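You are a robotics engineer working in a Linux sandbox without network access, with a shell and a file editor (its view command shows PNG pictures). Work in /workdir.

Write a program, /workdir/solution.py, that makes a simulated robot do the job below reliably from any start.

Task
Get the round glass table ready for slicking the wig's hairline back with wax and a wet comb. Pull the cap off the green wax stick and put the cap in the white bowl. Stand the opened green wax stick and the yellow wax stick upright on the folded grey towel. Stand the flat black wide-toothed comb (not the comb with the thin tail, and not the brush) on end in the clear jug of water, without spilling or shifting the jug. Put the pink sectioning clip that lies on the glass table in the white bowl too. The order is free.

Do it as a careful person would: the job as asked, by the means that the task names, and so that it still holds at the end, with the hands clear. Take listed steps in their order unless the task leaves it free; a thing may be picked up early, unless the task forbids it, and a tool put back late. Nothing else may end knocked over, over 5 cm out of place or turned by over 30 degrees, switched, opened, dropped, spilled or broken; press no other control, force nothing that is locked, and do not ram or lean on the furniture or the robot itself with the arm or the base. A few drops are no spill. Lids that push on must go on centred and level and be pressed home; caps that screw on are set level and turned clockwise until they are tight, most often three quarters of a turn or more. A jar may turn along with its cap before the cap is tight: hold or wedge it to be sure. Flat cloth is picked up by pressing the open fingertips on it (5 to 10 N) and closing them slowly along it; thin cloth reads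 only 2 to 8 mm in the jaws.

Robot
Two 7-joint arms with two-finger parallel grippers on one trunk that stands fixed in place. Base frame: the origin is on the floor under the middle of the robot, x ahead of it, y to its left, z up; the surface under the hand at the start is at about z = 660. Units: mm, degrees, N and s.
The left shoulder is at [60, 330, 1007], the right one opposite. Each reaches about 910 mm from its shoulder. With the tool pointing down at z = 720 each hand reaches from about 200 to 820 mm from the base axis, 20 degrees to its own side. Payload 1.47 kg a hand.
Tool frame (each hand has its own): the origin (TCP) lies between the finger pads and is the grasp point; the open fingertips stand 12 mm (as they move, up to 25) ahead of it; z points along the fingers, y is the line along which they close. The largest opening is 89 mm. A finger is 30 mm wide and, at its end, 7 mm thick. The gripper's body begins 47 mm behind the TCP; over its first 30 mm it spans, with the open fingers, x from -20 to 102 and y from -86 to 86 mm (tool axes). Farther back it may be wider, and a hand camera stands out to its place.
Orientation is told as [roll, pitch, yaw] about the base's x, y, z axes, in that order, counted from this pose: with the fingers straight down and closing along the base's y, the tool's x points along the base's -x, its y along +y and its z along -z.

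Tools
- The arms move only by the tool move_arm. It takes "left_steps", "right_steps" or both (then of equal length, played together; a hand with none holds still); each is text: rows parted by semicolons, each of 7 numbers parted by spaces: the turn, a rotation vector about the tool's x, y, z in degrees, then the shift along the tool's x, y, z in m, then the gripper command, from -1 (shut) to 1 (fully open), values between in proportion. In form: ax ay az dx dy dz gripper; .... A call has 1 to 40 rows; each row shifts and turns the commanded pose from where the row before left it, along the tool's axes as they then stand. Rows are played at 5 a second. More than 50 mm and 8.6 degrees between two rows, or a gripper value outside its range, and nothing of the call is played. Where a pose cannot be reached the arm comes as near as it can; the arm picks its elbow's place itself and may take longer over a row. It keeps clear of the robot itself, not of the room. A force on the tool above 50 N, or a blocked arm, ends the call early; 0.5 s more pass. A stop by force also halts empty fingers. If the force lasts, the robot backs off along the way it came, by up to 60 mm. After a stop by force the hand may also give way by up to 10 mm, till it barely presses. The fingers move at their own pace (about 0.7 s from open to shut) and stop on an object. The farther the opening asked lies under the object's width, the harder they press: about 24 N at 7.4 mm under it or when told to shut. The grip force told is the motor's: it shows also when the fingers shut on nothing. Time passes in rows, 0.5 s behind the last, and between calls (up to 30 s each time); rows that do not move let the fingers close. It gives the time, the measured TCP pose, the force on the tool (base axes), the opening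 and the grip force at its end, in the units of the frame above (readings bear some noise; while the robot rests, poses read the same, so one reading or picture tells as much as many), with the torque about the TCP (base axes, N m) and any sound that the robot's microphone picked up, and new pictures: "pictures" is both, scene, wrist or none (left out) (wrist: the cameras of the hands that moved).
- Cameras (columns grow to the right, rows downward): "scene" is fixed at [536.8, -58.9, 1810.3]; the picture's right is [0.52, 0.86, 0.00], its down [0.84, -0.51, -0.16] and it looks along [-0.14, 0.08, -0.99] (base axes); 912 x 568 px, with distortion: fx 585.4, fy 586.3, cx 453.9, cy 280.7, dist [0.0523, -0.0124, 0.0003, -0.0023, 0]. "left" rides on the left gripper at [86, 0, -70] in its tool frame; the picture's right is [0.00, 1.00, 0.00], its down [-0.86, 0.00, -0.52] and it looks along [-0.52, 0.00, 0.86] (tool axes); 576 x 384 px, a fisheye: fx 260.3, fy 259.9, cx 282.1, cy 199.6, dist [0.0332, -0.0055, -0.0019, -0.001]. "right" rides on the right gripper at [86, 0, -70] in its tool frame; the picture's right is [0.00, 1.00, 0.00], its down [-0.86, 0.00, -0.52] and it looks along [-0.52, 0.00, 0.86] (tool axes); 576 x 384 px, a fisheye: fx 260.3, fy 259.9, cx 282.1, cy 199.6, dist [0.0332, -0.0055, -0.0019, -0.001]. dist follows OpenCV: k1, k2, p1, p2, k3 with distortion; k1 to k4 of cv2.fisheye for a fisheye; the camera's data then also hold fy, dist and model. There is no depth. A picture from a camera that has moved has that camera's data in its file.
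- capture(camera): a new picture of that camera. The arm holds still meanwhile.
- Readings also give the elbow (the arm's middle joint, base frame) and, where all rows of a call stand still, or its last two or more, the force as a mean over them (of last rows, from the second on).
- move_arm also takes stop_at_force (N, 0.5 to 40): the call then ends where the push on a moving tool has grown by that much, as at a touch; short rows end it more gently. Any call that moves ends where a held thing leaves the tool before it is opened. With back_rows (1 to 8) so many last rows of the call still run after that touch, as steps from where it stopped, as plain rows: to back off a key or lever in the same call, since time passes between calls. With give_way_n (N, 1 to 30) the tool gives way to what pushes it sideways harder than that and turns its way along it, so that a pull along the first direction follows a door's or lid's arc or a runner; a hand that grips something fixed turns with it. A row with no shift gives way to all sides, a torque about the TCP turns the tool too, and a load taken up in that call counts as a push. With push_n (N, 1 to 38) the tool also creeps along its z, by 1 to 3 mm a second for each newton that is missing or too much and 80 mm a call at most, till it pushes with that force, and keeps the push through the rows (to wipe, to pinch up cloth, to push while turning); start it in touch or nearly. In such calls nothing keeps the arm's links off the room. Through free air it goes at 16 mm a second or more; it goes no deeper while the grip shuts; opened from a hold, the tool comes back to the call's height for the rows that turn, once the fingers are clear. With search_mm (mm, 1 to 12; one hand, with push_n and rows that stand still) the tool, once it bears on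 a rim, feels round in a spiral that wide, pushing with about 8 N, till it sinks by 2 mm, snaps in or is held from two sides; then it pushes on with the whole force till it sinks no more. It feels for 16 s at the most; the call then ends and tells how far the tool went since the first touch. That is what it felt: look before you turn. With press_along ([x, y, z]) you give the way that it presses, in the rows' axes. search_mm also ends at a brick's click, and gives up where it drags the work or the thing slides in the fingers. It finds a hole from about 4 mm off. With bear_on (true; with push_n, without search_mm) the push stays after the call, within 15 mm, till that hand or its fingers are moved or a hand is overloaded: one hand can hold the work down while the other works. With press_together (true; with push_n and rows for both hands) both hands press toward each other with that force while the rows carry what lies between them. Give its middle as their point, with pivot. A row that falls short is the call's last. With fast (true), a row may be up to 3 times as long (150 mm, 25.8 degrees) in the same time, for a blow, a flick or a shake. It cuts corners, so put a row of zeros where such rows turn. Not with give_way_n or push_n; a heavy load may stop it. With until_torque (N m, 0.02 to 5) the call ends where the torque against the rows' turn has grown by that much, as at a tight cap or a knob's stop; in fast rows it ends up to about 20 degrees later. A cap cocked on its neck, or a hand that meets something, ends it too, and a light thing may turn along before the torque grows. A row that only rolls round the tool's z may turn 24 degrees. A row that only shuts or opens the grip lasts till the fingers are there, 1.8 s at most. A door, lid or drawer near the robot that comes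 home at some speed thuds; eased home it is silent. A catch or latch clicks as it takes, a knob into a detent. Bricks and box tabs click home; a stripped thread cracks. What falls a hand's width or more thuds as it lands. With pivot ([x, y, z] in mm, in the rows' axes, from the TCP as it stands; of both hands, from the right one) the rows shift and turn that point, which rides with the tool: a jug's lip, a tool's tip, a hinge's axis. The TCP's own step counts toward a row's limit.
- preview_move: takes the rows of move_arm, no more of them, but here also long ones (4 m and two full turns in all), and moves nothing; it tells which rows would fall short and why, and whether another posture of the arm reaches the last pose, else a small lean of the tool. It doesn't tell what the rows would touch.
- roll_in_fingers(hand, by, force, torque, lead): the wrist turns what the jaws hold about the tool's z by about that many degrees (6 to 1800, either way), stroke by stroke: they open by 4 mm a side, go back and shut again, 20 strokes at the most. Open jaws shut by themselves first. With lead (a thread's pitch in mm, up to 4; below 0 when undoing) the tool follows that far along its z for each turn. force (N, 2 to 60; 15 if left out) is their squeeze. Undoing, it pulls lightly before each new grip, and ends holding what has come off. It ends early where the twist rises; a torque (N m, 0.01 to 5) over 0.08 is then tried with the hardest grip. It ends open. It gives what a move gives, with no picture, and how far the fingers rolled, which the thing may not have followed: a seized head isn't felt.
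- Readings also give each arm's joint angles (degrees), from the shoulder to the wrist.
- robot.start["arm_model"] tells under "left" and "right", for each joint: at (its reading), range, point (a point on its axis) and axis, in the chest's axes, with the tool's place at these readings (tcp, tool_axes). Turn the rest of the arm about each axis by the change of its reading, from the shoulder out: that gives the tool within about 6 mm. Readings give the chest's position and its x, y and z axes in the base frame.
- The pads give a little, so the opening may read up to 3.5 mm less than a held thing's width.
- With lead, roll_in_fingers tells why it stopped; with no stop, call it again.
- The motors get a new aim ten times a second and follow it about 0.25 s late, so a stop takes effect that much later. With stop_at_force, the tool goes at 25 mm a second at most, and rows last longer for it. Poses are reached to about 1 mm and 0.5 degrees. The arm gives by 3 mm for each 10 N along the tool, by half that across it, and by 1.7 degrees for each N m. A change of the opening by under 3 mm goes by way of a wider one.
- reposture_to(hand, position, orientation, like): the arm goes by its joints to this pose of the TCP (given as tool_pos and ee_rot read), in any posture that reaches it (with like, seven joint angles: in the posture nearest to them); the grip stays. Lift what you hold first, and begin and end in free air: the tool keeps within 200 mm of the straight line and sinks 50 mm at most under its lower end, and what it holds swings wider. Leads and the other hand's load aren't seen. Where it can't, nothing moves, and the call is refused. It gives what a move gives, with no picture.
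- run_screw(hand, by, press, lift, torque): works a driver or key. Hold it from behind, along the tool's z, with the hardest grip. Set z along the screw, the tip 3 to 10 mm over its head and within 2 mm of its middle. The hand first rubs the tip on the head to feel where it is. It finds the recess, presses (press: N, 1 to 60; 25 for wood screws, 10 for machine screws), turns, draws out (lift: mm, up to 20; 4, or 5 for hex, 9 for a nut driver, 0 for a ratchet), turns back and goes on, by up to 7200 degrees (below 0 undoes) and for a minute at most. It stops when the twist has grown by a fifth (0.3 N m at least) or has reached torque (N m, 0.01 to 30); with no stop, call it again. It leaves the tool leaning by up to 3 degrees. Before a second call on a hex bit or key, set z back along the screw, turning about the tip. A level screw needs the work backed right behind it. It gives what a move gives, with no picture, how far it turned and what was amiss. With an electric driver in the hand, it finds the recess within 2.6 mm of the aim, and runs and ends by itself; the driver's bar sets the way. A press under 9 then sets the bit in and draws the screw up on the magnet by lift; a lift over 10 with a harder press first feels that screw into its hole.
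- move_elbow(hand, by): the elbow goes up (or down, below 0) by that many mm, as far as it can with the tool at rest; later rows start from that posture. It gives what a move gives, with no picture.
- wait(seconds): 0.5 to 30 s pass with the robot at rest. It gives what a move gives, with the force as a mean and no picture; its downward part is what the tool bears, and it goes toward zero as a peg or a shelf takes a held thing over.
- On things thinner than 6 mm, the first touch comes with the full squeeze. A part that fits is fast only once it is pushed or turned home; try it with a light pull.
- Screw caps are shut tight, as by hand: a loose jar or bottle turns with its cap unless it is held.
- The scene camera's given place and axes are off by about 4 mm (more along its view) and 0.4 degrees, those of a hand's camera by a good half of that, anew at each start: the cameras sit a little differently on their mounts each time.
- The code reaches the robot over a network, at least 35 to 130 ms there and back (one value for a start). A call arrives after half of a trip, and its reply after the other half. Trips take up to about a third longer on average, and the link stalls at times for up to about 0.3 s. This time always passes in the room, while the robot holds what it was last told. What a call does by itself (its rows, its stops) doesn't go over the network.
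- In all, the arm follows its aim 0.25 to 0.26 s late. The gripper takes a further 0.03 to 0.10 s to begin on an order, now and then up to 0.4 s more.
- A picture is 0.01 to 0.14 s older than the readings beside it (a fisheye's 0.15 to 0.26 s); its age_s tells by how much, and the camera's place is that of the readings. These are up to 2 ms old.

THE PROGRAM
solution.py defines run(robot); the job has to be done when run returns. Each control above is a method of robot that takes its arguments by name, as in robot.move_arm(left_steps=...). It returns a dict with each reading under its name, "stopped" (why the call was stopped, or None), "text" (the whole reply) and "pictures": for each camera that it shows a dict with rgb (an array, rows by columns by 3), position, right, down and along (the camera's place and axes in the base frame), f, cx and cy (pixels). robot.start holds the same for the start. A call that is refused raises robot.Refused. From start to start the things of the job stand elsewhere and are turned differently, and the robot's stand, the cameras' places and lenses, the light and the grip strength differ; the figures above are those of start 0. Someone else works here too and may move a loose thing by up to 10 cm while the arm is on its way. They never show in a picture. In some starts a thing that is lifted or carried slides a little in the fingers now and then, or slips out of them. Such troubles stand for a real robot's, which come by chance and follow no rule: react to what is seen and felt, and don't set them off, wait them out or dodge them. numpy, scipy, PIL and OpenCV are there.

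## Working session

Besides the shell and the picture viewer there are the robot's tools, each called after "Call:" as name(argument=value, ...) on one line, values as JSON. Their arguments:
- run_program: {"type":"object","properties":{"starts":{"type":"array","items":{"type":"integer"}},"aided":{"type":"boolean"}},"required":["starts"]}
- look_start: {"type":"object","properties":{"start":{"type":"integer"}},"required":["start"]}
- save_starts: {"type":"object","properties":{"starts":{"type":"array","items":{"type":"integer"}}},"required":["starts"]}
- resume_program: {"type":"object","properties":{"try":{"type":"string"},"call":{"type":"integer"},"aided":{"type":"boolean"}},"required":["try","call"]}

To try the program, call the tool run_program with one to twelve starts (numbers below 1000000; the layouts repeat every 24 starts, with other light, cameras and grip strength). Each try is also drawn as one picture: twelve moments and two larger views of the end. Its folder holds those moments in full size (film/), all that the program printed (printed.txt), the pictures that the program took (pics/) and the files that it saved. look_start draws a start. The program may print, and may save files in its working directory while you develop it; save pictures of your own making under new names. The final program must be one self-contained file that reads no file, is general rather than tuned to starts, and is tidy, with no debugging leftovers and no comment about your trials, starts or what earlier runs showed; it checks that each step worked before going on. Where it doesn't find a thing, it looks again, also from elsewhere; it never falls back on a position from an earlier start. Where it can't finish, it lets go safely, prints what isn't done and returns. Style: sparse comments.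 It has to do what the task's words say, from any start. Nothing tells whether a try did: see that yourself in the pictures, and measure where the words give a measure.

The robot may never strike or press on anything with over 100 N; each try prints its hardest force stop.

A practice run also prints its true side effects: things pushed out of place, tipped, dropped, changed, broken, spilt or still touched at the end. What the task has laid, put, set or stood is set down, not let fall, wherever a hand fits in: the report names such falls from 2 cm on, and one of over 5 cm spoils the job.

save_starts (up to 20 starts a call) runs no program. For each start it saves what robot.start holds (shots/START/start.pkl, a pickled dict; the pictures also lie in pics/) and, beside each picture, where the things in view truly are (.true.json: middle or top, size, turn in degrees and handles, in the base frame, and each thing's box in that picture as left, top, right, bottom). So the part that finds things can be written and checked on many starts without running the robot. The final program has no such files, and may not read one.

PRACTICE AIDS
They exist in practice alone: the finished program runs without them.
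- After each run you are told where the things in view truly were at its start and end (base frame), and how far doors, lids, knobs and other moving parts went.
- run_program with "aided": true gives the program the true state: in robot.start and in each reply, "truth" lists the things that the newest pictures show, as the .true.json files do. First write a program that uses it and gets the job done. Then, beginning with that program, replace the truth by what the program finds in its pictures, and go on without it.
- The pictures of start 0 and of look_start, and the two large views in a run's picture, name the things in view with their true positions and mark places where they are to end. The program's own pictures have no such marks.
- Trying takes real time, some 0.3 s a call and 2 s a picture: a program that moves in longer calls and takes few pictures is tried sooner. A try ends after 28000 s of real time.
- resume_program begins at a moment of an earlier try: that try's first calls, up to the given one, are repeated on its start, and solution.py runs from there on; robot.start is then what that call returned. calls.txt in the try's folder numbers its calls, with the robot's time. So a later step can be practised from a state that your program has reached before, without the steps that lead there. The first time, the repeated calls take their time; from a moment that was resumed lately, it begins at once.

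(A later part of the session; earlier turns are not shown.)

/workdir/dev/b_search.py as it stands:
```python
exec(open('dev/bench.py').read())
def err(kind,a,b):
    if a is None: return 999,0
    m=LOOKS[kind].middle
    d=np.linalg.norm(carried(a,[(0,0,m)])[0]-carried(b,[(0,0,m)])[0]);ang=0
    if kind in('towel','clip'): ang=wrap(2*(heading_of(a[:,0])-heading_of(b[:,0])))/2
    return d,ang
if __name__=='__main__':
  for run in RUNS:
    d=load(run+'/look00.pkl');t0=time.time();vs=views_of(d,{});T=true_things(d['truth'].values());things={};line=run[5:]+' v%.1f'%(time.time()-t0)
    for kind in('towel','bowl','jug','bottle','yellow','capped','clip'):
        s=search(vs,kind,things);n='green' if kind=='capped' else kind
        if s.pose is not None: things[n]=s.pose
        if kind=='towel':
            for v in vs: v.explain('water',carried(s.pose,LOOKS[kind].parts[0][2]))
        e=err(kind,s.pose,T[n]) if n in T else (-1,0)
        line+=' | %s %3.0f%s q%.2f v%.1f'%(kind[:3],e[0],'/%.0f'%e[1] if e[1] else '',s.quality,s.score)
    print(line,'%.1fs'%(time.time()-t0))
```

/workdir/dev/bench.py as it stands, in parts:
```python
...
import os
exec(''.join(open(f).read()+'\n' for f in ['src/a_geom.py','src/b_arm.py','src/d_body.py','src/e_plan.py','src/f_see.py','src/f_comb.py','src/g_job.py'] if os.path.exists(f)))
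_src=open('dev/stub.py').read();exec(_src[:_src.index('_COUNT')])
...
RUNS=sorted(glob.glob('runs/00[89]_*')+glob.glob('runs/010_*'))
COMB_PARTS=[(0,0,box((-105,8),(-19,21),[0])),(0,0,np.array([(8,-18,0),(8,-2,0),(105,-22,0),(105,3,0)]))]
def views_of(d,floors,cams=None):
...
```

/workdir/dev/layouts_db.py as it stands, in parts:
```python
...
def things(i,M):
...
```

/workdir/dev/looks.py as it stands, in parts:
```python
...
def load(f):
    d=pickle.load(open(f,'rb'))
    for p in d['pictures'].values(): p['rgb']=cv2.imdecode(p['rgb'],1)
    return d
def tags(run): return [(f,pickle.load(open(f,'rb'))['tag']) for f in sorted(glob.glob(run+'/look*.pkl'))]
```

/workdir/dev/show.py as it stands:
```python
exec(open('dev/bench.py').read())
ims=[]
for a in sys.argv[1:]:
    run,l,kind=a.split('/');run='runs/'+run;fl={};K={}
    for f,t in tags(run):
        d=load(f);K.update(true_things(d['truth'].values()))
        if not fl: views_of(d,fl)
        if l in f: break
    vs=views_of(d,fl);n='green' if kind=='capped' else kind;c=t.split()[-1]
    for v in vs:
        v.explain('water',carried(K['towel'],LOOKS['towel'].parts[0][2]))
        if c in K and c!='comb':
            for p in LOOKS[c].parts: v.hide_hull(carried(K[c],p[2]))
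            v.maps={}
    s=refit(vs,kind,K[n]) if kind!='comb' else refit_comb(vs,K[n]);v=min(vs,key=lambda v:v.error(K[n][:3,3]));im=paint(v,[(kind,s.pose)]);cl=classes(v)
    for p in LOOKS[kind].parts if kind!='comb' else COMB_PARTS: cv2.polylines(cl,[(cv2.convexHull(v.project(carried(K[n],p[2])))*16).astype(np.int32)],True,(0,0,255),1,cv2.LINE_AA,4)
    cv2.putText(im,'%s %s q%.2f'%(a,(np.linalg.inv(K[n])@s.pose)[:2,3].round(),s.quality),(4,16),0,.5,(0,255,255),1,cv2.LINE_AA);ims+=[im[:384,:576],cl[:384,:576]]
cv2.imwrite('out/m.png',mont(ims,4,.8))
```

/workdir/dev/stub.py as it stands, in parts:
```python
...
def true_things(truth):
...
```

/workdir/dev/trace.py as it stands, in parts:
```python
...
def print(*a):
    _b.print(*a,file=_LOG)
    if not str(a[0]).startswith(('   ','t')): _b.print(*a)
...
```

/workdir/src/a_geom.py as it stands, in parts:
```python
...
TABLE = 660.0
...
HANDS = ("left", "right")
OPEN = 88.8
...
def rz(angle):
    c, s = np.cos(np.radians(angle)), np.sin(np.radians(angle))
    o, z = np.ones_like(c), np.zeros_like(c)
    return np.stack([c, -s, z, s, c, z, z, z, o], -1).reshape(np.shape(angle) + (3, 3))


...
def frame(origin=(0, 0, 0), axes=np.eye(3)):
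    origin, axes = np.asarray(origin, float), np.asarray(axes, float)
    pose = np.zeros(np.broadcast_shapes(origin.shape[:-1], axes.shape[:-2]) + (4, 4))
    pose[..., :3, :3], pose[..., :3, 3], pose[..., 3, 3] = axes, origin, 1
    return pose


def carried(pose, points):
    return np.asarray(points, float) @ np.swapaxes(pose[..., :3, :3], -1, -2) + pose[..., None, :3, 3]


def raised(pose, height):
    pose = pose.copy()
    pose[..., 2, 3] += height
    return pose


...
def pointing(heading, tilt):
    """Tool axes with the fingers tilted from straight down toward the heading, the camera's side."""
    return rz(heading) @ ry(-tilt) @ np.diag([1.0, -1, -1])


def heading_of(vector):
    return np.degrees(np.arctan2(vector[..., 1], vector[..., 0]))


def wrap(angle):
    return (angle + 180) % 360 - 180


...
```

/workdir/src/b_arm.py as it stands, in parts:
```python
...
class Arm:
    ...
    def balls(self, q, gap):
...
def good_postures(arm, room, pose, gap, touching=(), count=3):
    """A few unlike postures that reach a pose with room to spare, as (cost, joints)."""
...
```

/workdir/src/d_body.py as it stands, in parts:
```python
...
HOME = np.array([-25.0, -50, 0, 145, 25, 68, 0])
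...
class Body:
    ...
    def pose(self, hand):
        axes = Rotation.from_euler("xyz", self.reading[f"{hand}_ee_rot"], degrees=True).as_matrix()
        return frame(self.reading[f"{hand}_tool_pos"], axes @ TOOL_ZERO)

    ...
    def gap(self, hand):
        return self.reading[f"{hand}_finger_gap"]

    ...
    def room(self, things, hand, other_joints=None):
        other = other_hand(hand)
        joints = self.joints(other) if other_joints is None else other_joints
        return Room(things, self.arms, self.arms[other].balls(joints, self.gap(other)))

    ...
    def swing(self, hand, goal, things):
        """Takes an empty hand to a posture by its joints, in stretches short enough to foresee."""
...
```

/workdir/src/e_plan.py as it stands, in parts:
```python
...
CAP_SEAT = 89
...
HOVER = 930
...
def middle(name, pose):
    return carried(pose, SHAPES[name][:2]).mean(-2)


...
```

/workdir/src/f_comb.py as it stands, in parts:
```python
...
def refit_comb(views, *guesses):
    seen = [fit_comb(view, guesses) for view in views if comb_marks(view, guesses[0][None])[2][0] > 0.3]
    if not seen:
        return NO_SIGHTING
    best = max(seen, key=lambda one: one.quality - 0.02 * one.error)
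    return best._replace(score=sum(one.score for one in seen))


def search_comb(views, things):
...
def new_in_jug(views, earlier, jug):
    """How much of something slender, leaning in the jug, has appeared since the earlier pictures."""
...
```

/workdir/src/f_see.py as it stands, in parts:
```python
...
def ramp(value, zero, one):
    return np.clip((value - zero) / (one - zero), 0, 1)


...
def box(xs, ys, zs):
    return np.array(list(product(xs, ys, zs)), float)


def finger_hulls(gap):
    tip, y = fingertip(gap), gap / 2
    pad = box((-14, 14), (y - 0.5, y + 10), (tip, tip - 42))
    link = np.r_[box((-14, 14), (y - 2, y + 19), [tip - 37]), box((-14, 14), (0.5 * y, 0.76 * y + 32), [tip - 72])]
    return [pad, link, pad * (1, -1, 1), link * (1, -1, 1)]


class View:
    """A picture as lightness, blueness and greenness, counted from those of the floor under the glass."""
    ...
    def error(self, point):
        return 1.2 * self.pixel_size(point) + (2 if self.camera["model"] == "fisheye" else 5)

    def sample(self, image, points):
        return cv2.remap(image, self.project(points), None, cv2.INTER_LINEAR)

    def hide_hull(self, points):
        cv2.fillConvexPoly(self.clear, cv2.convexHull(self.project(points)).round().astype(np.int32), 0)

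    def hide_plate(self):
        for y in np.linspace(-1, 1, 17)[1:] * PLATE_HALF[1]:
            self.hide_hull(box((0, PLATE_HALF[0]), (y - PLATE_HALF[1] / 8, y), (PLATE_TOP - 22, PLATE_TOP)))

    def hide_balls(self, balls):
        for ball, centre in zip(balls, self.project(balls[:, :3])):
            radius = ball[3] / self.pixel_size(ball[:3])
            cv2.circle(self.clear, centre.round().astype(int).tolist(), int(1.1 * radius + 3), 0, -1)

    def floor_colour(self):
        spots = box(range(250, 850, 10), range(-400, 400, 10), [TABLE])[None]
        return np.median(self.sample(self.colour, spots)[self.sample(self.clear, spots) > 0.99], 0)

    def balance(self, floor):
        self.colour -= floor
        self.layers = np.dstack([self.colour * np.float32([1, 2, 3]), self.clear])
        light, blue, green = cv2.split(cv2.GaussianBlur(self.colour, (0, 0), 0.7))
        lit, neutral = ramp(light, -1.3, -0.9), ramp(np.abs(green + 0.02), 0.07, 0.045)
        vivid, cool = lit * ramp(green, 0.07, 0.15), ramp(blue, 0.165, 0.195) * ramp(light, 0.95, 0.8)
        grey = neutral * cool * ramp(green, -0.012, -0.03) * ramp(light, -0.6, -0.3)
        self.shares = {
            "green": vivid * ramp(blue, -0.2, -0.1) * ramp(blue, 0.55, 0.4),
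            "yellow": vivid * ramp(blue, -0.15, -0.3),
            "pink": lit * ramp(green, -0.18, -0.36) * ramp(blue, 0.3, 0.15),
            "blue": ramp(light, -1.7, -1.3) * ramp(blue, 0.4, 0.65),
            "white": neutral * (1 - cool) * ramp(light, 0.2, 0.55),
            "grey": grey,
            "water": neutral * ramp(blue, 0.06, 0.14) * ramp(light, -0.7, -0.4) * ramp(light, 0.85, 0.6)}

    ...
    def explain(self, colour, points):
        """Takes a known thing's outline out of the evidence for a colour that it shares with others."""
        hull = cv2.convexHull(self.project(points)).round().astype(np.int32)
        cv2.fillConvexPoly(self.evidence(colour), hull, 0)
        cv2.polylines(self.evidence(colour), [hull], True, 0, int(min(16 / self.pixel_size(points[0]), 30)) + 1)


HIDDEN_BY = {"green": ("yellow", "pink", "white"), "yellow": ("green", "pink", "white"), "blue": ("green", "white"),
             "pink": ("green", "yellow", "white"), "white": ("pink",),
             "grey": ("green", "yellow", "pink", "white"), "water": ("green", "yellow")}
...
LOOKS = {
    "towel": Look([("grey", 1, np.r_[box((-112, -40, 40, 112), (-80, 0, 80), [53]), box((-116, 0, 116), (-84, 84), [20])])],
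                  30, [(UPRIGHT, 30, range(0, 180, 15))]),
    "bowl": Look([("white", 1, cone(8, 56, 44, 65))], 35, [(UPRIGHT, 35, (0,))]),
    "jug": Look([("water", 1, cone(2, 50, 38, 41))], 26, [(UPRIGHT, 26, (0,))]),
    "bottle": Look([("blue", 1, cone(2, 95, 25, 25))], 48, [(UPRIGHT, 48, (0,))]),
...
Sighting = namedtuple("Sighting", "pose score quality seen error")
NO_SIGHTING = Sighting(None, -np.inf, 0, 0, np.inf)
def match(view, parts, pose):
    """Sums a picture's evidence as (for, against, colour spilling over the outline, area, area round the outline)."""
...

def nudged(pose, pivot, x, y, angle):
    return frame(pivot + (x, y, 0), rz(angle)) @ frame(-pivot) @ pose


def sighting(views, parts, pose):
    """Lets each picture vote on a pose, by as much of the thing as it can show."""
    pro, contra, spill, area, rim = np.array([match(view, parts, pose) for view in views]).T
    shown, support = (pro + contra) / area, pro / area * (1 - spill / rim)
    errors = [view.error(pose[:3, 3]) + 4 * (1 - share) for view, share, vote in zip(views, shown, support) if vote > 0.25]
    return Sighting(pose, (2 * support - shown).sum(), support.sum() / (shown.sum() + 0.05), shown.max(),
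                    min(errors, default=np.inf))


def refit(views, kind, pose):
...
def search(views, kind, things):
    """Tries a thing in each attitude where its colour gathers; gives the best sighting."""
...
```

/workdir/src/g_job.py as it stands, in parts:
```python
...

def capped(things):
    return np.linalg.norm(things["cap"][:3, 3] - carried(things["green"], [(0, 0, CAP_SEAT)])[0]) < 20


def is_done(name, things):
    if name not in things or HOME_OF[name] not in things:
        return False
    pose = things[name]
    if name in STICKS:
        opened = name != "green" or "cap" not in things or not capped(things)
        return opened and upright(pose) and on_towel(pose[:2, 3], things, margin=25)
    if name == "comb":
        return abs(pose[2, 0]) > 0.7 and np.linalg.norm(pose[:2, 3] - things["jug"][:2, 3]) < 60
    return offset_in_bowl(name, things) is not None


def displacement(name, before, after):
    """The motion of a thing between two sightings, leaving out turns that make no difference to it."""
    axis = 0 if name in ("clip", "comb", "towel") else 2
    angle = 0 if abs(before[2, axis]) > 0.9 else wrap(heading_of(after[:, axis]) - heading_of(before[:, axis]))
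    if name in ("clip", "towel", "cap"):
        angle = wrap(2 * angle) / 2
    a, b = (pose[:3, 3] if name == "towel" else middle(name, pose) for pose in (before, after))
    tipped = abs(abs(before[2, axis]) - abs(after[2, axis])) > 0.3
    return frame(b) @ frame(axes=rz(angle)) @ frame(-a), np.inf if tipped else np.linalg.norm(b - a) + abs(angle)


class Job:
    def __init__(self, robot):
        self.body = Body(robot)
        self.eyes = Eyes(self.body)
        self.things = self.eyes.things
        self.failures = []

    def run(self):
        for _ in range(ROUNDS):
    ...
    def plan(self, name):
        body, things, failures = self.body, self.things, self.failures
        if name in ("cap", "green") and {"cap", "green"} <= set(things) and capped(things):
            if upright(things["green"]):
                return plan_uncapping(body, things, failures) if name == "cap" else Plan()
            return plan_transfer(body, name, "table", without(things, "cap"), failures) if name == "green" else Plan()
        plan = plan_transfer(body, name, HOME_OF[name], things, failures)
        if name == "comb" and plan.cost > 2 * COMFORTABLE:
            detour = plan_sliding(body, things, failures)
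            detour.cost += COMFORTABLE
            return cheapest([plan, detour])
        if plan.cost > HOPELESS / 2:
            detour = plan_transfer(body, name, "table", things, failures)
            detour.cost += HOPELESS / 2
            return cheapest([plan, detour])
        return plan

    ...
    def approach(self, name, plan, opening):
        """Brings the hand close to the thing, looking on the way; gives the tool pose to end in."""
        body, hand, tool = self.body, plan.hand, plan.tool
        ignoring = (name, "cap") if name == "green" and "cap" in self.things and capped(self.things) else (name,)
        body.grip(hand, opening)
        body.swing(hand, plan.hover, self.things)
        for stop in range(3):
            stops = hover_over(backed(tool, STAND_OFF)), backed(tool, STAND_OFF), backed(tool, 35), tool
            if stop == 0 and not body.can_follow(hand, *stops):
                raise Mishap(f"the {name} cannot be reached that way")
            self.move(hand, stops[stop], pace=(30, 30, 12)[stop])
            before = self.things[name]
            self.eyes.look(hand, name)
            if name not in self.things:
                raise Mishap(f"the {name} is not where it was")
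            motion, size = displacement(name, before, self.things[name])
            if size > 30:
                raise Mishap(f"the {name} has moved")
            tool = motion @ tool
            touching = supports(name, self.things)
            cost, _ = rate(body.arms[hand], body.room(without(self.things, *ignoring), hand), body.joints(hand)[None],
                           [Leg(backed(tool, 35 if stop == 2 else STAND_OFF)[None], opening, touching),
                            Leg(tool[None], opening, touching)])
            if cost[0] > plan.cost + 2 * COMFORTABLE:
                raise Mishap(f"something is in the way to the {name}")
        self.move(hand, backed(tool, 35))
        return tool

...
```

View /workdir/out/m.png

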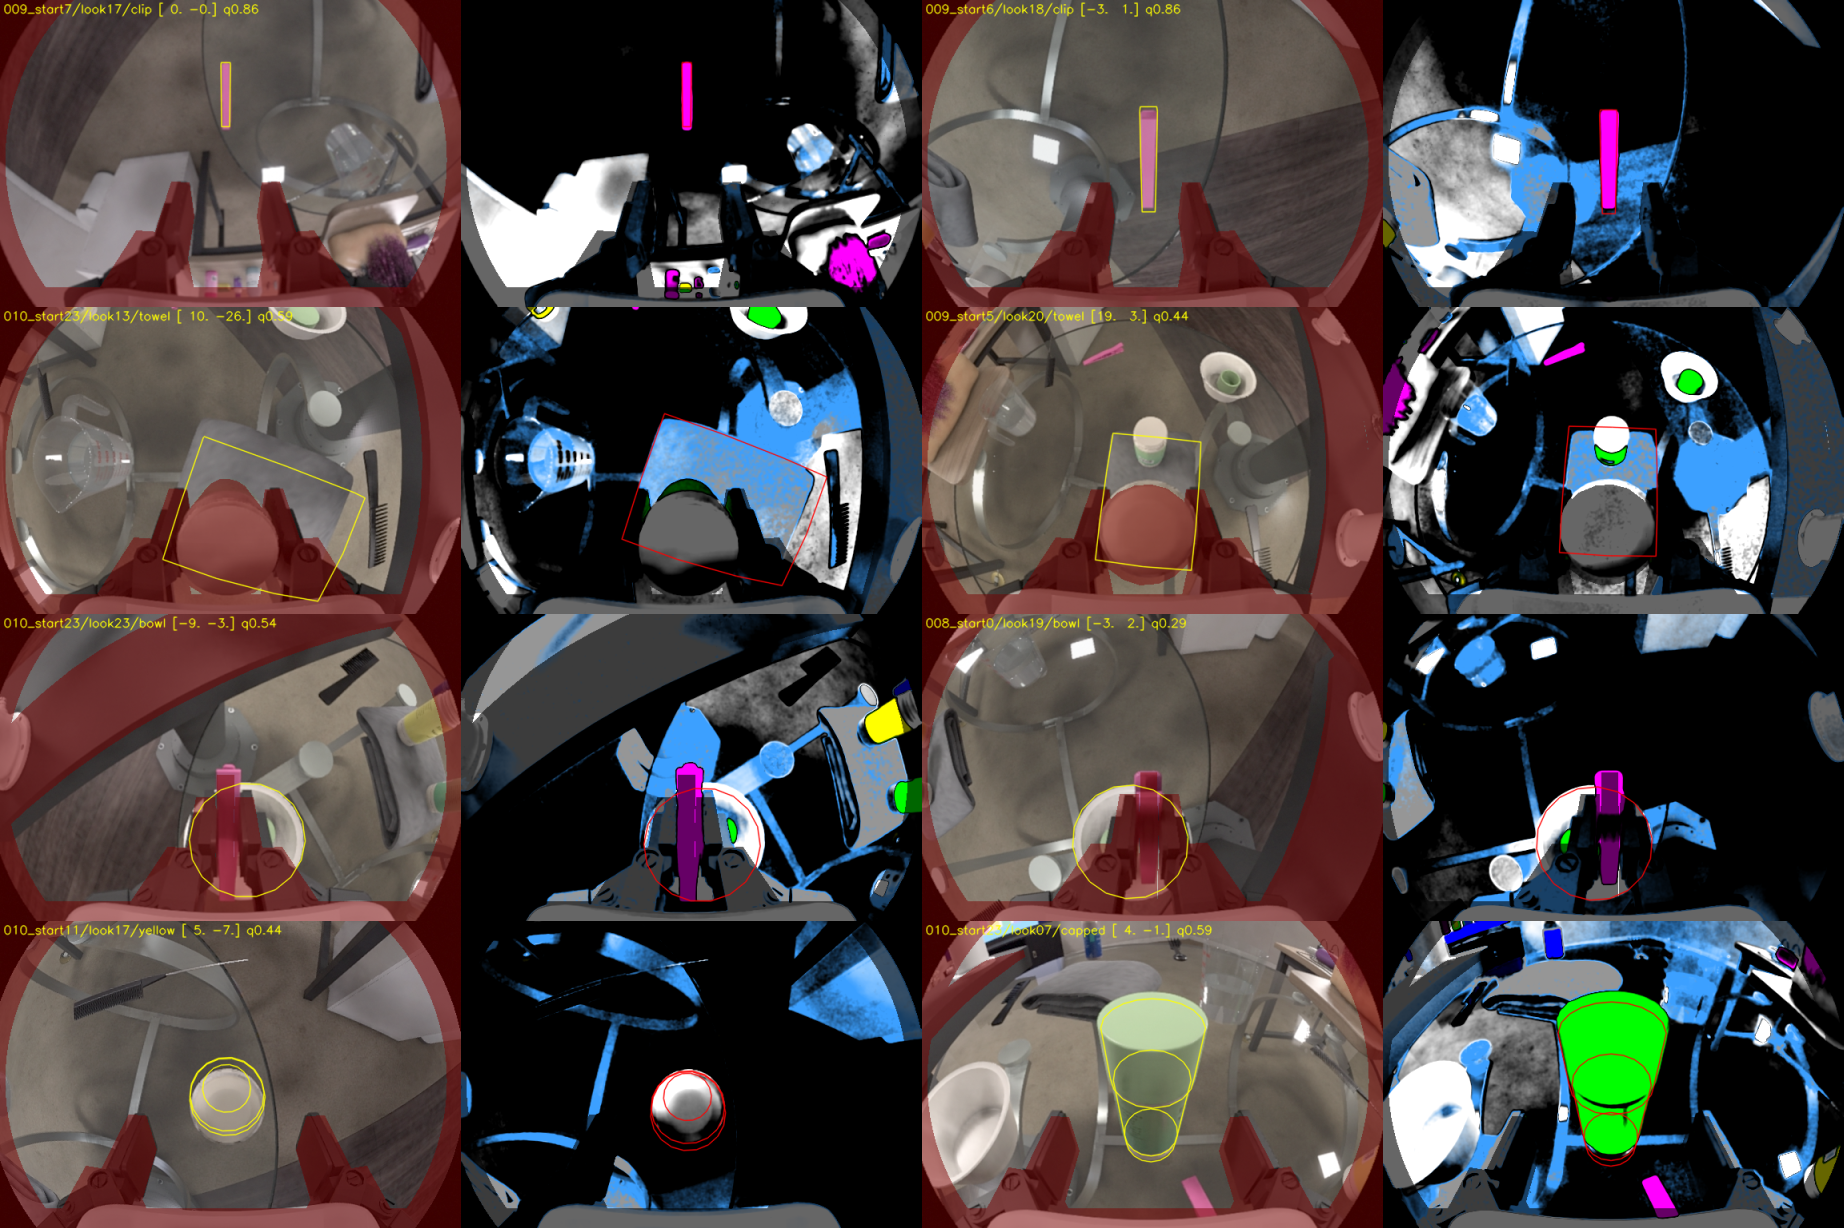

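```bash
cd /workdir && python - <<'P'
s=open('src/f_see.py').read()
s=s.replace('''def nudged(pose, pivot, x, y, angle):
    return frame(pivot + (x, y, 0), rz(angle)) @ frame(-pivot) @ pose''','''def nudged(pose, pivot, along, across, angle):
    return frame(pivot + rz(heading_of(pose[:, 1])) @ (across, along, 0), rz(angle)) @ frame(-pivot) @ pose''')
s=s.replace('''    errors = [view.error(pose[:3, 3]) + 4 * (1 - share) for view, share, vote in zip(views, shown, support) if vote > 0.25]
    return Sighting(pose, (2 * support - shown).sum(), support.sum() / (shown.sum() + 0.05), shown.max(),
                    min(errors, default=np.inf))''','''    error = min(view.error(pose[:3, 3]) + 8 * max(0.85 - vote, 0) for view, vote in zip(views, support))
    return Sighting(pose, (2 * support - shown).sum(), support.sum() / (shown.sum() + 0.05), shown.max(), error)''')
s=s.replace('''"white": ("pink",),''','''"white": ("pink", "green"),''')
open('src/f_see.py','w').write(s)
P
cat > /tmp/p.py <<'P'
exec(open('dev/bench.py').read())
# colour of the towel top against the robot's foot and the dark floor, per view
A=[]
for run in RUNS:
    fl={};K={}
    for f,t in tags(run)[:30]:
        d=load(f);K.update(true_things(d['truth'].values()))
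        if t not in('survey','tour') and 'towel' not in t: continue
        if t=='survey' and fl: continue
        for v in views_of(d,fl):
            P=carried(K['towel'],box(range(-100,101,10),range(-70,71,10),[54]))[None];c=v.sample(v.colour,P)[v.sample(v.clear,P)>.99]
            P=box(range(-100,101,10),range(-100,101,10),[20])[None]+(0,0,0);b=v.sample(v.colour,P)[v.sample(v.clear,P)>.99]
            if len(c)>100: A.append((v.name=='scene',*np.median(c,0)))
A=np.array(A)
for k in(0,1): print(np.percentile(A[A[:,0]==k,1:],[0,5,25,50,75,95,100],axis=0).round(3).T)
P
python /tmp/p.py
```

```text
[[-0.377  0.037  0.205  0.355  0.468  0.595  0.726]
 [ 0.039  0.159  0.187  0.22   0.233  0.244  0.248]
 [-0.045 -0.042 -0.037 -0.033 -0.028 -0.017  0.004]]
[[-0.147  0.159  0.302  0.363  0.45   0.519  0.573]
 [ 0.178  0.186  0.194  0.209  0.216  0.226  0.244]
 [-0.045 -0.044 -0.035 -0.031 -0.028 -0.023 -0.02 ]]
```

```bash
cd /workdir && python - <<'P'
s=open('src/f_see.py').read()
s=s.replace('''        grey = neutral * cool * ramp(green, -0.012, -0.03) * ramp(light, -0.6, -0.3)
''','''        matt = neutral * ramp(light, -0.7, -0.35) * ramp(light, 0.9, 0.65)
''').replace('''            "grey": grey,
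            "water": neutral * ramp(blue, 0.06, 0.14) * ramp(light, -0.7, -0.4) * ramp(light, 0.85, 0.6)}''','''            "grey": matt * ramp(blue, 0.12, 0.17) * ramp(green, -0.004, -0.022),
            "water": matt * ramp(blue, 0.06, 0.14)}''')
open('src/f_see.py','w').write(s)
P
cat > src/f_eyes.py <<'P'
# ---------------------------------------------------------------- keeping track of things

THINGS = ("towel", "bowl", "jug", "bottle", "yellow", "green", "cap", "clip", "comb")
LOOKOUTS = ((380, 190), (380, -190), (640, 170), (640, -170))
PLAIN, FAINT = 0.42, 0.25
CLOSE_UP = 4.5


def capped(things):
    return ({"cap", "green"} <= set(things)
            and np.linalg.norm(things["cap"][:3, 3] - carried(things["green"], [(0, 0, CAP_SEAT)])[0]) < 20)


def displacement(name, before, after):
    """The motion of a thing between two sightings, leaving out turns that make no difference to it."""
    axis = 0 if name in ("clip", "comb", "towel") else 2
    angle = 0 if abs(before[2, axis]) > 0.9 else wrap(heading_of(after[:, axis]) - heading_of(before[:, axis]))
    if name in ("clip", "towel", "cap"):
        angle = wrap(2 * angle) / 2
    a, b = (pose[:3, 3] if name == "towel" else middle(name, pose) for pose in (before, after))
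    tipped = abs(abs(before[2, axis]) - abs(after[2, axis])) > 0.3
    return frame(b) @ frame(axes=rz(angle)) @ frame(-a), np.inf if tipped else np.linalg.norm(b - a) + abs(angle)


class Eyes:
    def __init__(self, body):
        self.body, self.things, self.errors = body, {}, {}
        self.floors, self.scene_shift = {}, np.zeros(3)
        self.with_empty_jug, self.sought = None, set()

    def view(self, camera, load=None):
        body = self.body
        view = View(body.robot.capture(camera=camera)["pictures"][camera], self.scene_shift * (camera == "scene"))
        view.hide_plate()
        for hand in HANDS:
            if hand == camera:
                for hull in finger_hulls(body.gap(hand)):
                    view.hide_hull(carried(body.pose(hand), hull))
            else:
                view.hide_balls(body.balls(hand))
        if load:
            for _, _, corners in COMB_PARTS if load[0] == "comb" else LOOKS[load[0]].parts:
                view.hide_hull(carried(load[1], corners))
        if camera not in self.floors:
            self.floors[camera] = view.floor_colour()
        view.balance(self.floors[camera])
        return view

    def expect(self, name, pose, error=20):
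        if name == "green" and capped(self.things):
            self.expect("cap", None if pose is None else pose @ frame((0, 0, CAP_SEAT)))
        if pose is None:
            self.things.pop(name, None)
        else:
            self.things[name], self.errors[name] = pose, error
            self.sought.discard(name)

    def sight(self, views, name, anywhere):
        """Refits a thing where it was or looks for it anywhere; also gives the look that it matched."""
        for colour, shared_with in {"jug": [("water", "towel")], "cap": [("green", "green")]}.get(name, ()):
            for view in views if shared_with in self.things else ():
                view.explain(colour, carried(self.things[shared_with], LOOKS[shared_with].parts[0][2]))
        if name == "comb":
            return search_comb(views, self.things) if anywhere else refit_comb(views, self.things[name]), name
        return max(((search(views, kind, self.things) if anywhere else refit(views, kind, self.things[name]), kind)
                    for kind in (("capped", "green") if name == "green" else (name,))), key=lambda pair: pair[0].score)

    def update(self, views, name, anywhere=True):
        seen, kind = self.sight(views, name, False) if name in self.things else (NO_SIGHTING, name)
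        gone = seen.quality < FAINT + 0.15 * (name == "comb") and seen.seen > 0.6
        if anywhere and seen.quality < PLAIN + 0.1:
            seen, kind = max((seen, kind), self.sight(views, name, True), key=lambda pair: pair[0].quality)
        if seen.quality < PLAIN + 0.08 * (name == "comb"):
            if gone:
                self.expect(name, None)
            return
        if (name not in self.things or seen.error < self.errors[name]
                or displacement(name, self.things[name], seen.pose)[1] > 2 * seen.error + 2 + 12 * (name == "towel")):
            self.expect(name, seen.pose, seen.error)
        if kind == "capped":
            self.expect("cap", self.things["green"] @ frame((0, 0, CAP_SEAT)))
        elif kind == "green" and capped(self.things):
            self.expect("cap", None)

    def comb_stands(self):
        return "comb" in self.things and abs(self.things["comb"][2, 0]) > 0.7

    def update_all(self, views, names):
        for name in names:
            if not (name == "cap" and capped(self.things) or name == "comb" and self.comb_stands()):
                self.update(views, name)

    def align_scene(self, view):
        """Corrects the scene camera's place by the things that a hand has seen from close by."""
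        offsets = [self.things[name][:3, 3] - seen.pose[:3, 3] for name in ("bowl", "jug", "yellow")
                   if name in self.things and self.errors[name] < CLOSE_UP
                   and (seen := self.sight([view], name, False)[0]).quality > PLAIN]
        offsets = [offset for offset in offsets if np.linalg.norm(offset) < 18]
        if offsets:
            self.scene_shift += np.mean(offsets, 0)
            view.position += np.mean(offsets, 0)

    def visit(self, spot, names):
        """Looks down on a spot with whichever hand gets there best, and parks that hand again."""
        body, options = self.body, []
        for hand, heading in product(HANDS, range(-90, 91, 30)):
            pose = frame((*spot, HOVER), pointing(heading_of(np.array(spot)) + heading, 31)) @ frame((-75, 0, 0))
            options += [(cost, hand, q) for cost, q in
                        good_postures(body.arms[hand], body.room(self.things, hand), raised(pose, HOVER - pose[2, 3]), OPEN)]
        if options:
            _, hand, posture = min(options, key=lambda option: option[0])
            body.swing(hand, posture, self.things)
            self.update_all([self.view(hand)], names)
            body.swing(hand, HOME, self.things)

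    def survey(self):
        """Finds everything with the arms parked, and goes looking for what does not show from there."""
        views = [self.view(camera) for camera in ("scene", *HANDS)]
        self.align_scene(views[0])
        if self.comb_stands() and new_in_jug(views, self.with_empty_jug, frame((*self.jug_spot, TABLE))) < 0.5:
            self.expect("comb", None)
        self.update_all(views, THINGS)
        for spot in LOOKOUTS:
            if missing := [name for name in THINGS if name not in self.things and name not in self.sought]:
                self.visit(spot, missing)
        self.sought = set(THINGS) - set(self.things)
        if "jug" in self.things and "comb" in self.things and not self.comb_stands():
            self.with_empty_jug = views
            if self.errors["jug"] > CLOSE_UP:
                self.visit(self.things["jug"][:2, 3], ["jug"])
                self.errors["jug"] = min(self.errors["jug"], CLOSE_UP - 0.5)

    def look(self, hand, name, carrying=None):
        """Checks one thing with a hand's camera; with a load in the way, with all cameras."""
        views = [self.view(camera, carrying) for camera in (("scene", *HANDS) if carrying else (hand,))]
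        self.update(views, name, anywhere=bool(carrying))
P
python - <<'P'
s=open('/workdir/src/f_eyes.py').read()
s=s.replace('frame((*self.jug_spot, TABLE))','self.things.get("jug", self.things["comb"])')
open('/workdir/src/f_eyes.py','w').write(s)
s=open('/workdir/src/g_job.py').read()
a=s.index('def capped');b=s.index('def is_done');s=s[:a]+s[b:]
a=s.index('def displacement');b=s.index('class Job');s=s[:a]+s[b:]
s=s.replace('''opened = name != "green" or "cap" not in things or not capped(things)''','''opened = name != "green" or not capped(things)''')
s=s.replace('''if name in ("cap", "green") and {"cap", "green"} <= set(things) and capped(things):''','''if name in ("cap", "green") and capped(things):''')
s=s.replace('''if name == "green" and "cap" in self.things and capped(self.things)''','''if name == "green" and capped(self.things)''')
open('/workdir/src/g_job.py','w').write(s)
s=open('/workdir/src/f_comb.py').read()
s=s.replace('''WAVE = ''','''COMB_PARTS = [(None, 1, box((-105, 8), (-20, 22), (-3, 3))), (None, 1, box((8, 105), (-23, 3), (-3, 3)))]
WAVE = ''')
open('/workdir/src/f_comb.py','w').write(s)
s=open('/workdir/dev/bench.py').read()
s=s.replace("'src/f_comb.py',","'src/f_comb.py','src/f_eyes.py',");open('/workdir/dev/bench.py','w').write(s)
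P
python -u dev/b_close.py > out/a.txt 2>&1 & python -u dev/b_search.py | cut -c1-110; wait; cat out/a.txt
```

```text
008_start0 v0.3 | tow   3 q0.75 v1.5 | bow   4 q0.75 v1.3 | jug   3 q0.65 v0.9 | bot  -1 q0.58 v0.3 | yel   4 
009_start1 v0.3 | tow   8 q0.72 v1.4 | bow   6 q0.65 v0.7 | jug   9 q0.58 v0.5 | bot  -1 q0.54 v0.2 | yel   8 
009_start2 v0.3 | tow   8/1 q0.82 v1.9 | bow   3 q0.69 v1.1 | jug   2 q0.67 v1.0 | bot   6 q0.59 v0.3 | yel   
009_start3 v0.2 | tow   4/1 q0.87 v2.1 | bow   3 q0.77 v1.5 | jug   5 q0.75 v1.4 | bot   3 q0.54 v0.1 | yel   
009_start4 v0.3 | tow   0 q0.77 v1.6 | bow   5 q0.75 v1.4 | jug   3 q0.66 v0.9 | bot  -1 q0.55 v0.2 | yel   6 
009_start5 v0.2 | tow   3 q0.86 v1.9 | bow   4 q0.69 v1.2 | jug   3 q0.66 v0.9 | bot   9 q0.64 v0.5 | yel   5 
009_start6 v0.2 | tow   2/1 q0.82 v1.7 | bow   2 q0.66 v0.9 | jug   7 q0.66 v1.0 | bot  18 q0.59 v0.3 | yel   
009_start7 v0.2 | tow   4/-1 q0.86 v1.9 | bow   2 q0.66 v1.0 | jug   5 q0.67 v0.9 | bot   7 q0.54 v0.2 | yel  
009_start8 v0.2 | tow   9 q0.79 v1.8 | bow   5 q0.73 v0.9 | jug   3 q0.70 v1.1 | bot  -1 q0.57 v0.3 | yel   2 
010_start11 v0.2 | tow   4 q0.87 v2.1 | bow   3 q0.74 v1.4 | jug   8 q0.76 v1.5 | bot   6 q0.55 v0.2 | yel   4
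010_start15 v0.3 | tow   7/1 q0.76 v1.6 | bow   7 q0.72 v1.1 | jug   5 q0.66 v1.0 | bot  -1 q0.55 v0.2 | yel  
010_start17 v0.2 | tow   3/-3 q0.76 v1.6 | bow   4 q0.72 v1.2 | jug  10 q0.73 v1.3 | bot  -1 q0.51 v0.1 | yel 
010_start19 v0.2 | tow   5 q0.85 v2.0 | bow   1 q0.80 v1.8 | jug   5 q0.76 v1.2 | bot   6 q0.68 v0.5 | yel   4
010_start23 v0.2 | tow   9/-1 q0.84 v1.7 | bow   8 q0.70 v1.2 | jug   7 q0.69 v1.1 | bot  17 q0.55 v0.2 | yel 
010_start3 v0.1 | tow   3 q0.87 v2.1 | bow   3 q0.76 v1.4 | jug   6 q0.73 v1.3 | bot   2 q0.56 v0.2 | yel   5 
010_start5 v0.2 | tow   4 q0.86 v1.9 | bow   3 q0.70 v1.2 | jug   2 q0.65 v0.9 | bot   9 q0.64 v0.4 | yel   4 
010_start9 v0.2 | tow   6/1 q0.81 v1.8 | bow   3 q0.70 v1.2 | jug   1 q0.77 v1.3 | bot   4 q0.54 v0.2 | yel   
('bowl', 0) 34 err med 2.7 p90 6.3 max 26.7 ang max 0.0 | q min 0.36 med 0.71 seen min 0.39 med 0.78 errest 6.1 009_start8/look07 008_start0/look19
('cap', 0) 1 err med 1.5 p90 1.5 max 1.5 ang max 0.0 | q min 0.87 med 0.87 seen min 0.43 med 0.43 errest 7.5 009_start5/look08 009_start5/look08
('cap', 1) 1 err med 1.3 p90 1.3 max 1.3 ang max 0.0 | q min 0.92 med 0.92 seen min 0.93 med 0.93 errest 3.7 009_start5/look10 009_start5/look10
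('cap', 2) 1 err med 0.7 p90 0.7 max 0.7 ang max 0.0 | q min 0.88 med 0.88 seen min 0.89 med 0.89 errest 3.1 009_start5/look11 009_start5/look11
('capped', 0) 17 err med 3.4 p90 5.0 max 7.2 ang max 0.0 | q min 0.85 med 0.89 seen min 0.87 med 0.94 errest 3.8 010_start23/look05 010_start23/look05
('capped', 1) 17 err med 3.8 p90 5.7 max 8.1 ang max 0.0 | q min 0.69 med 0.86 seen min 0.91 med 0.95 errest 3.0 010_start23/look06 010_start23/look06
('capped', 2) 8 err med 3.2 p90 4.2 max 5.0 ang max 0.0 | q min 0.58 med 0.85 seen min 0.89 med 0.97 errest 3.1 010_start23/look07 010_start23/look07
('clip', 0) 17 err med 3.2 p90 5.9 max 24.7 ang max 1.5 | q min 0.74 med 0.88 seen min 0.93 med 0.97 errest 3.6 010_start19/look20 010_start19/look20
('clip', 1) 17 err med 1.9 p90 4.6 max 5.7 ang max 1.3 | q min 0.83 med 0.86 seen min 0.85 med 0.97 errest 2.9 009_start1/look18 009_start5/look23
('clip', 2) 8 err med 4.5 p90 9.0 max 18.5 ang max 1.4 | q min 0.82 med 0.84 seen min 0.75 med 0.96 errest 2.9 010_start9/look22 010_start23/look22
('green', 0) 17 err med 2.0 p90 3.5 max 3.9 ang max 0.0 | q min 0.87 med 0.92 seen min 0.92 med 0.93 errest 3.7 009_start1/look09 009_start4/look09
('green', 1) 17 err med 1.4 p90 2.8 max 3.5 ang max 0.0 | q min 0.87 med 0.92 seen min 0.91 med 0.98 errest 3.1 009_start8/look10 010_start11/look11
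('green', 2) 8 err med 1.3 p90 2.0 max 2.0 ang max 0.0 | q min 0.86 med 0.90 seen min 0.95 med 0.97 errest 3.0 010_start19/look12 010_start19/look12
('jug', 0) 16 err med 4.8 p90 8.7 max 22.8 ang max 0.0 | q min 0.56 med 0.69 seen min 0.82 med 0.93 errest 7.1 009_start1/look23 009_start1/look23
('towel', 0) 34 err med 3.9 p90 6.9 max 8.9 ang max 3.0 | q min 0.69 med 0.79 seen min 0.56 med 0.78 errest 6.2 009_start2/look15 009_start1/look15
('yellow', 0) 18 err med 2.1 p90 5.0 max 5.3 ang max 0.0 | q min 0.71 med 0.90 seen min 0.73 med 0.89 errest 3.8 009_start7/look13 009_start1/look13
('yellow', 1) 18 err med 2.7 p90 5.1 max 5.5 ang max 0.0 | q min 0.51 med 0.82 seen min 0.47 med 0.80 errest 4.4 009_start7/look14 009_start8/look14
('yellow', 2) 9 err med 3.9 p90 5.2 max 7.1 ang max 0.0 | q min 0.44 med 0.74 seen min 0.52 med 0.82 errest 4.7 010_start11/look17 010_start11/look17
```

```bash
cd /workdir && python dev/show.py 009_start8/look07/bowl 010_start19/look20/clip 010_start9/look22/clip 009_start1/look23/jug
```

```text
(no output)
```

View /workdir/out/m.png

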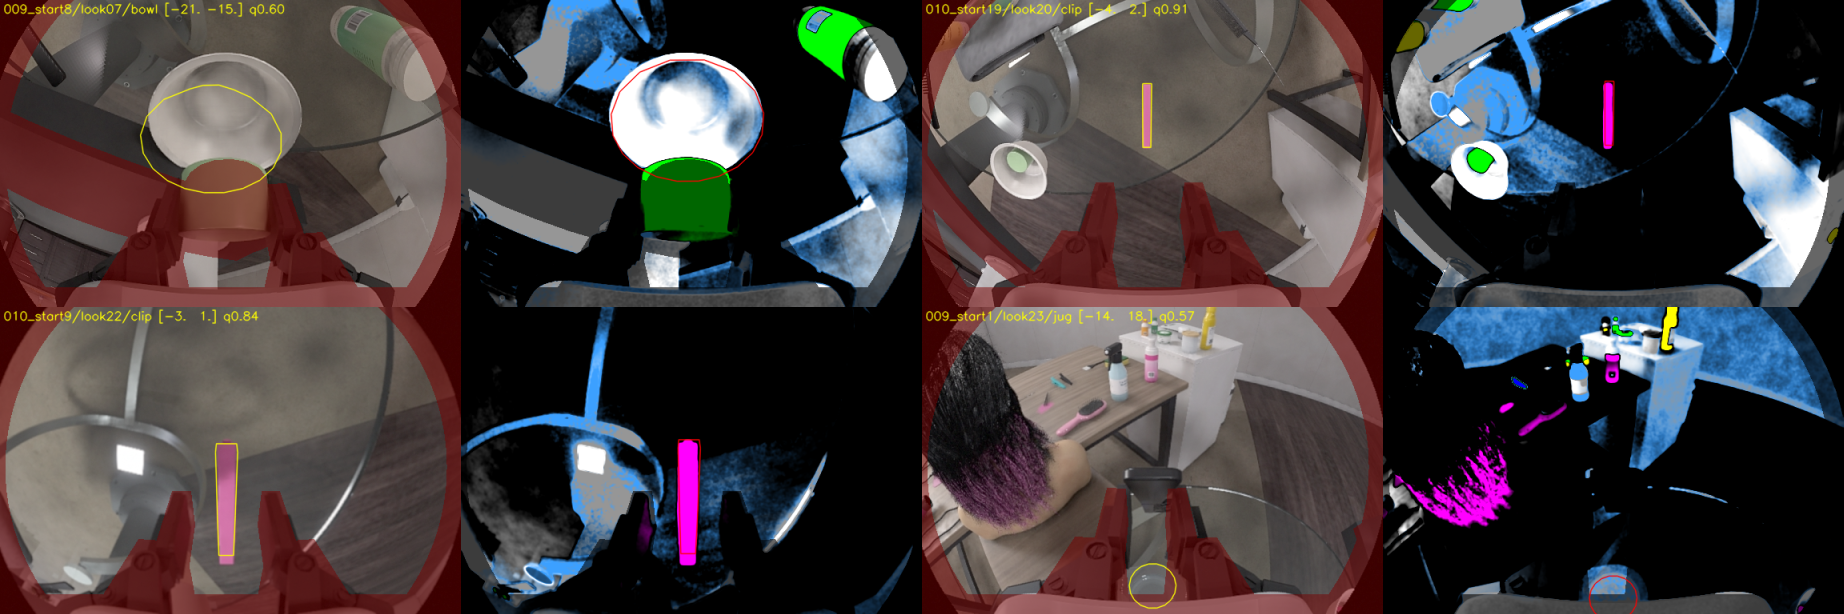

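```bash
cd /workdir && cat >> dev/show.py <<'P'
P
cat > /tmp/p.py <<'P'
import sys
sys.argv=['x','009_start8/look07/bowl'];exec(open('dev/show.py').read())
for v in vs: print(v.name,np.round(match(v,LOOKS[kind].parts,K[n])),np.round(match(v,LOOKS[kind].parts,s.pose)))
sys.argv=['x','010_start9/look22/clip'];exec(open('dev/show.py').read())
for a in range(-24,25,4): print(a,np.round(match(v,LOOKS[kind].parts,nudged(K[n],K[n][:3,3],a,0,0))))
rng=np.random.default_rng(1)
for i in range(12):
    c=(*rng.normal(0,6,2),rng.normal(0,3));s=refit(vs,kind,nudged(K[n],K[n][:3,3],*c));r=np.linalg.inv(K[n])@s.pose;print(np.round(c),r[:2,3].round(),heading_of(r[:,0]).round(1),s.quality)
P
python /tmp/p.py
```

```text
left [12484.  3102.  1463. 22963.  4541.] [10418.  1771.   425. 18440.  3604.]
scene [   0.    0.    0. 3951.  692.] [   0.    0.    0. 3960.  705.]
right [  48. 1001.    0. 3215.  623.] [  42.  373.    0. 3051.  620.]
-24 [2835. 1519.  372. 4437. 4536.]
-20 [2917. 1302.  372. 4304. 4463.]
-16 [2978. 1070.  372. 4134. 4353.]
-12 [3040.  831.  371. 3956. 4255.]
-8 [3115.  617.  355. 3819. 3783.]
-4 [3175.  415.  355. 3680. 3687.]
0 [3231.  232.  357. 3553. 3612.]
4 [3197.  140.  445. 3409. 3540.]
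8 [3085.  118.  538. 3269. 3444.]
12 [2971.   99.  519. 3132. 3361.]
16 [2883.   78.  435. 3018. 2936.]
20 [2775.   64.  399. 2900. 2874.]
24 [2631.   87.  398. 2773. 2805.]
[2. 5. 1.] [-3.  1.] -0.0 0.8365959538609292
[-8.  5.  1.] [-2.  1.] -0.7 0.8290730417907148
[-3.  3.  1.] [-16.   1.] 0.1 0.8157962152762287
[2. 0. 2.] [-2.  0.] 0.6 0.8268175608045828
[-4. -1. -1.] [-3.  0.] 0.6 0.8266364653682765
[ 4.  0. -1.] [-2.  1.] 0.1 0.8274345482177704
[-5. -2.  0.] [-2.  0.] 0.0 0.8358657250835653
[-2.  8.  3.] [-2.  1.] 0.0 0.8393070964049256
[-16. -11.  -1.] [-3.  1.] -0.5 0.833894922977742
[-3.  1.  1.] [-2.  1.] -0.3 0.8258548140471477
[13. -7. -1.] [-3.  1.] -0.1 0.830562238958977
[12.  4.  2.] [-17.   1.] -0.0 0.8352884736366711
```

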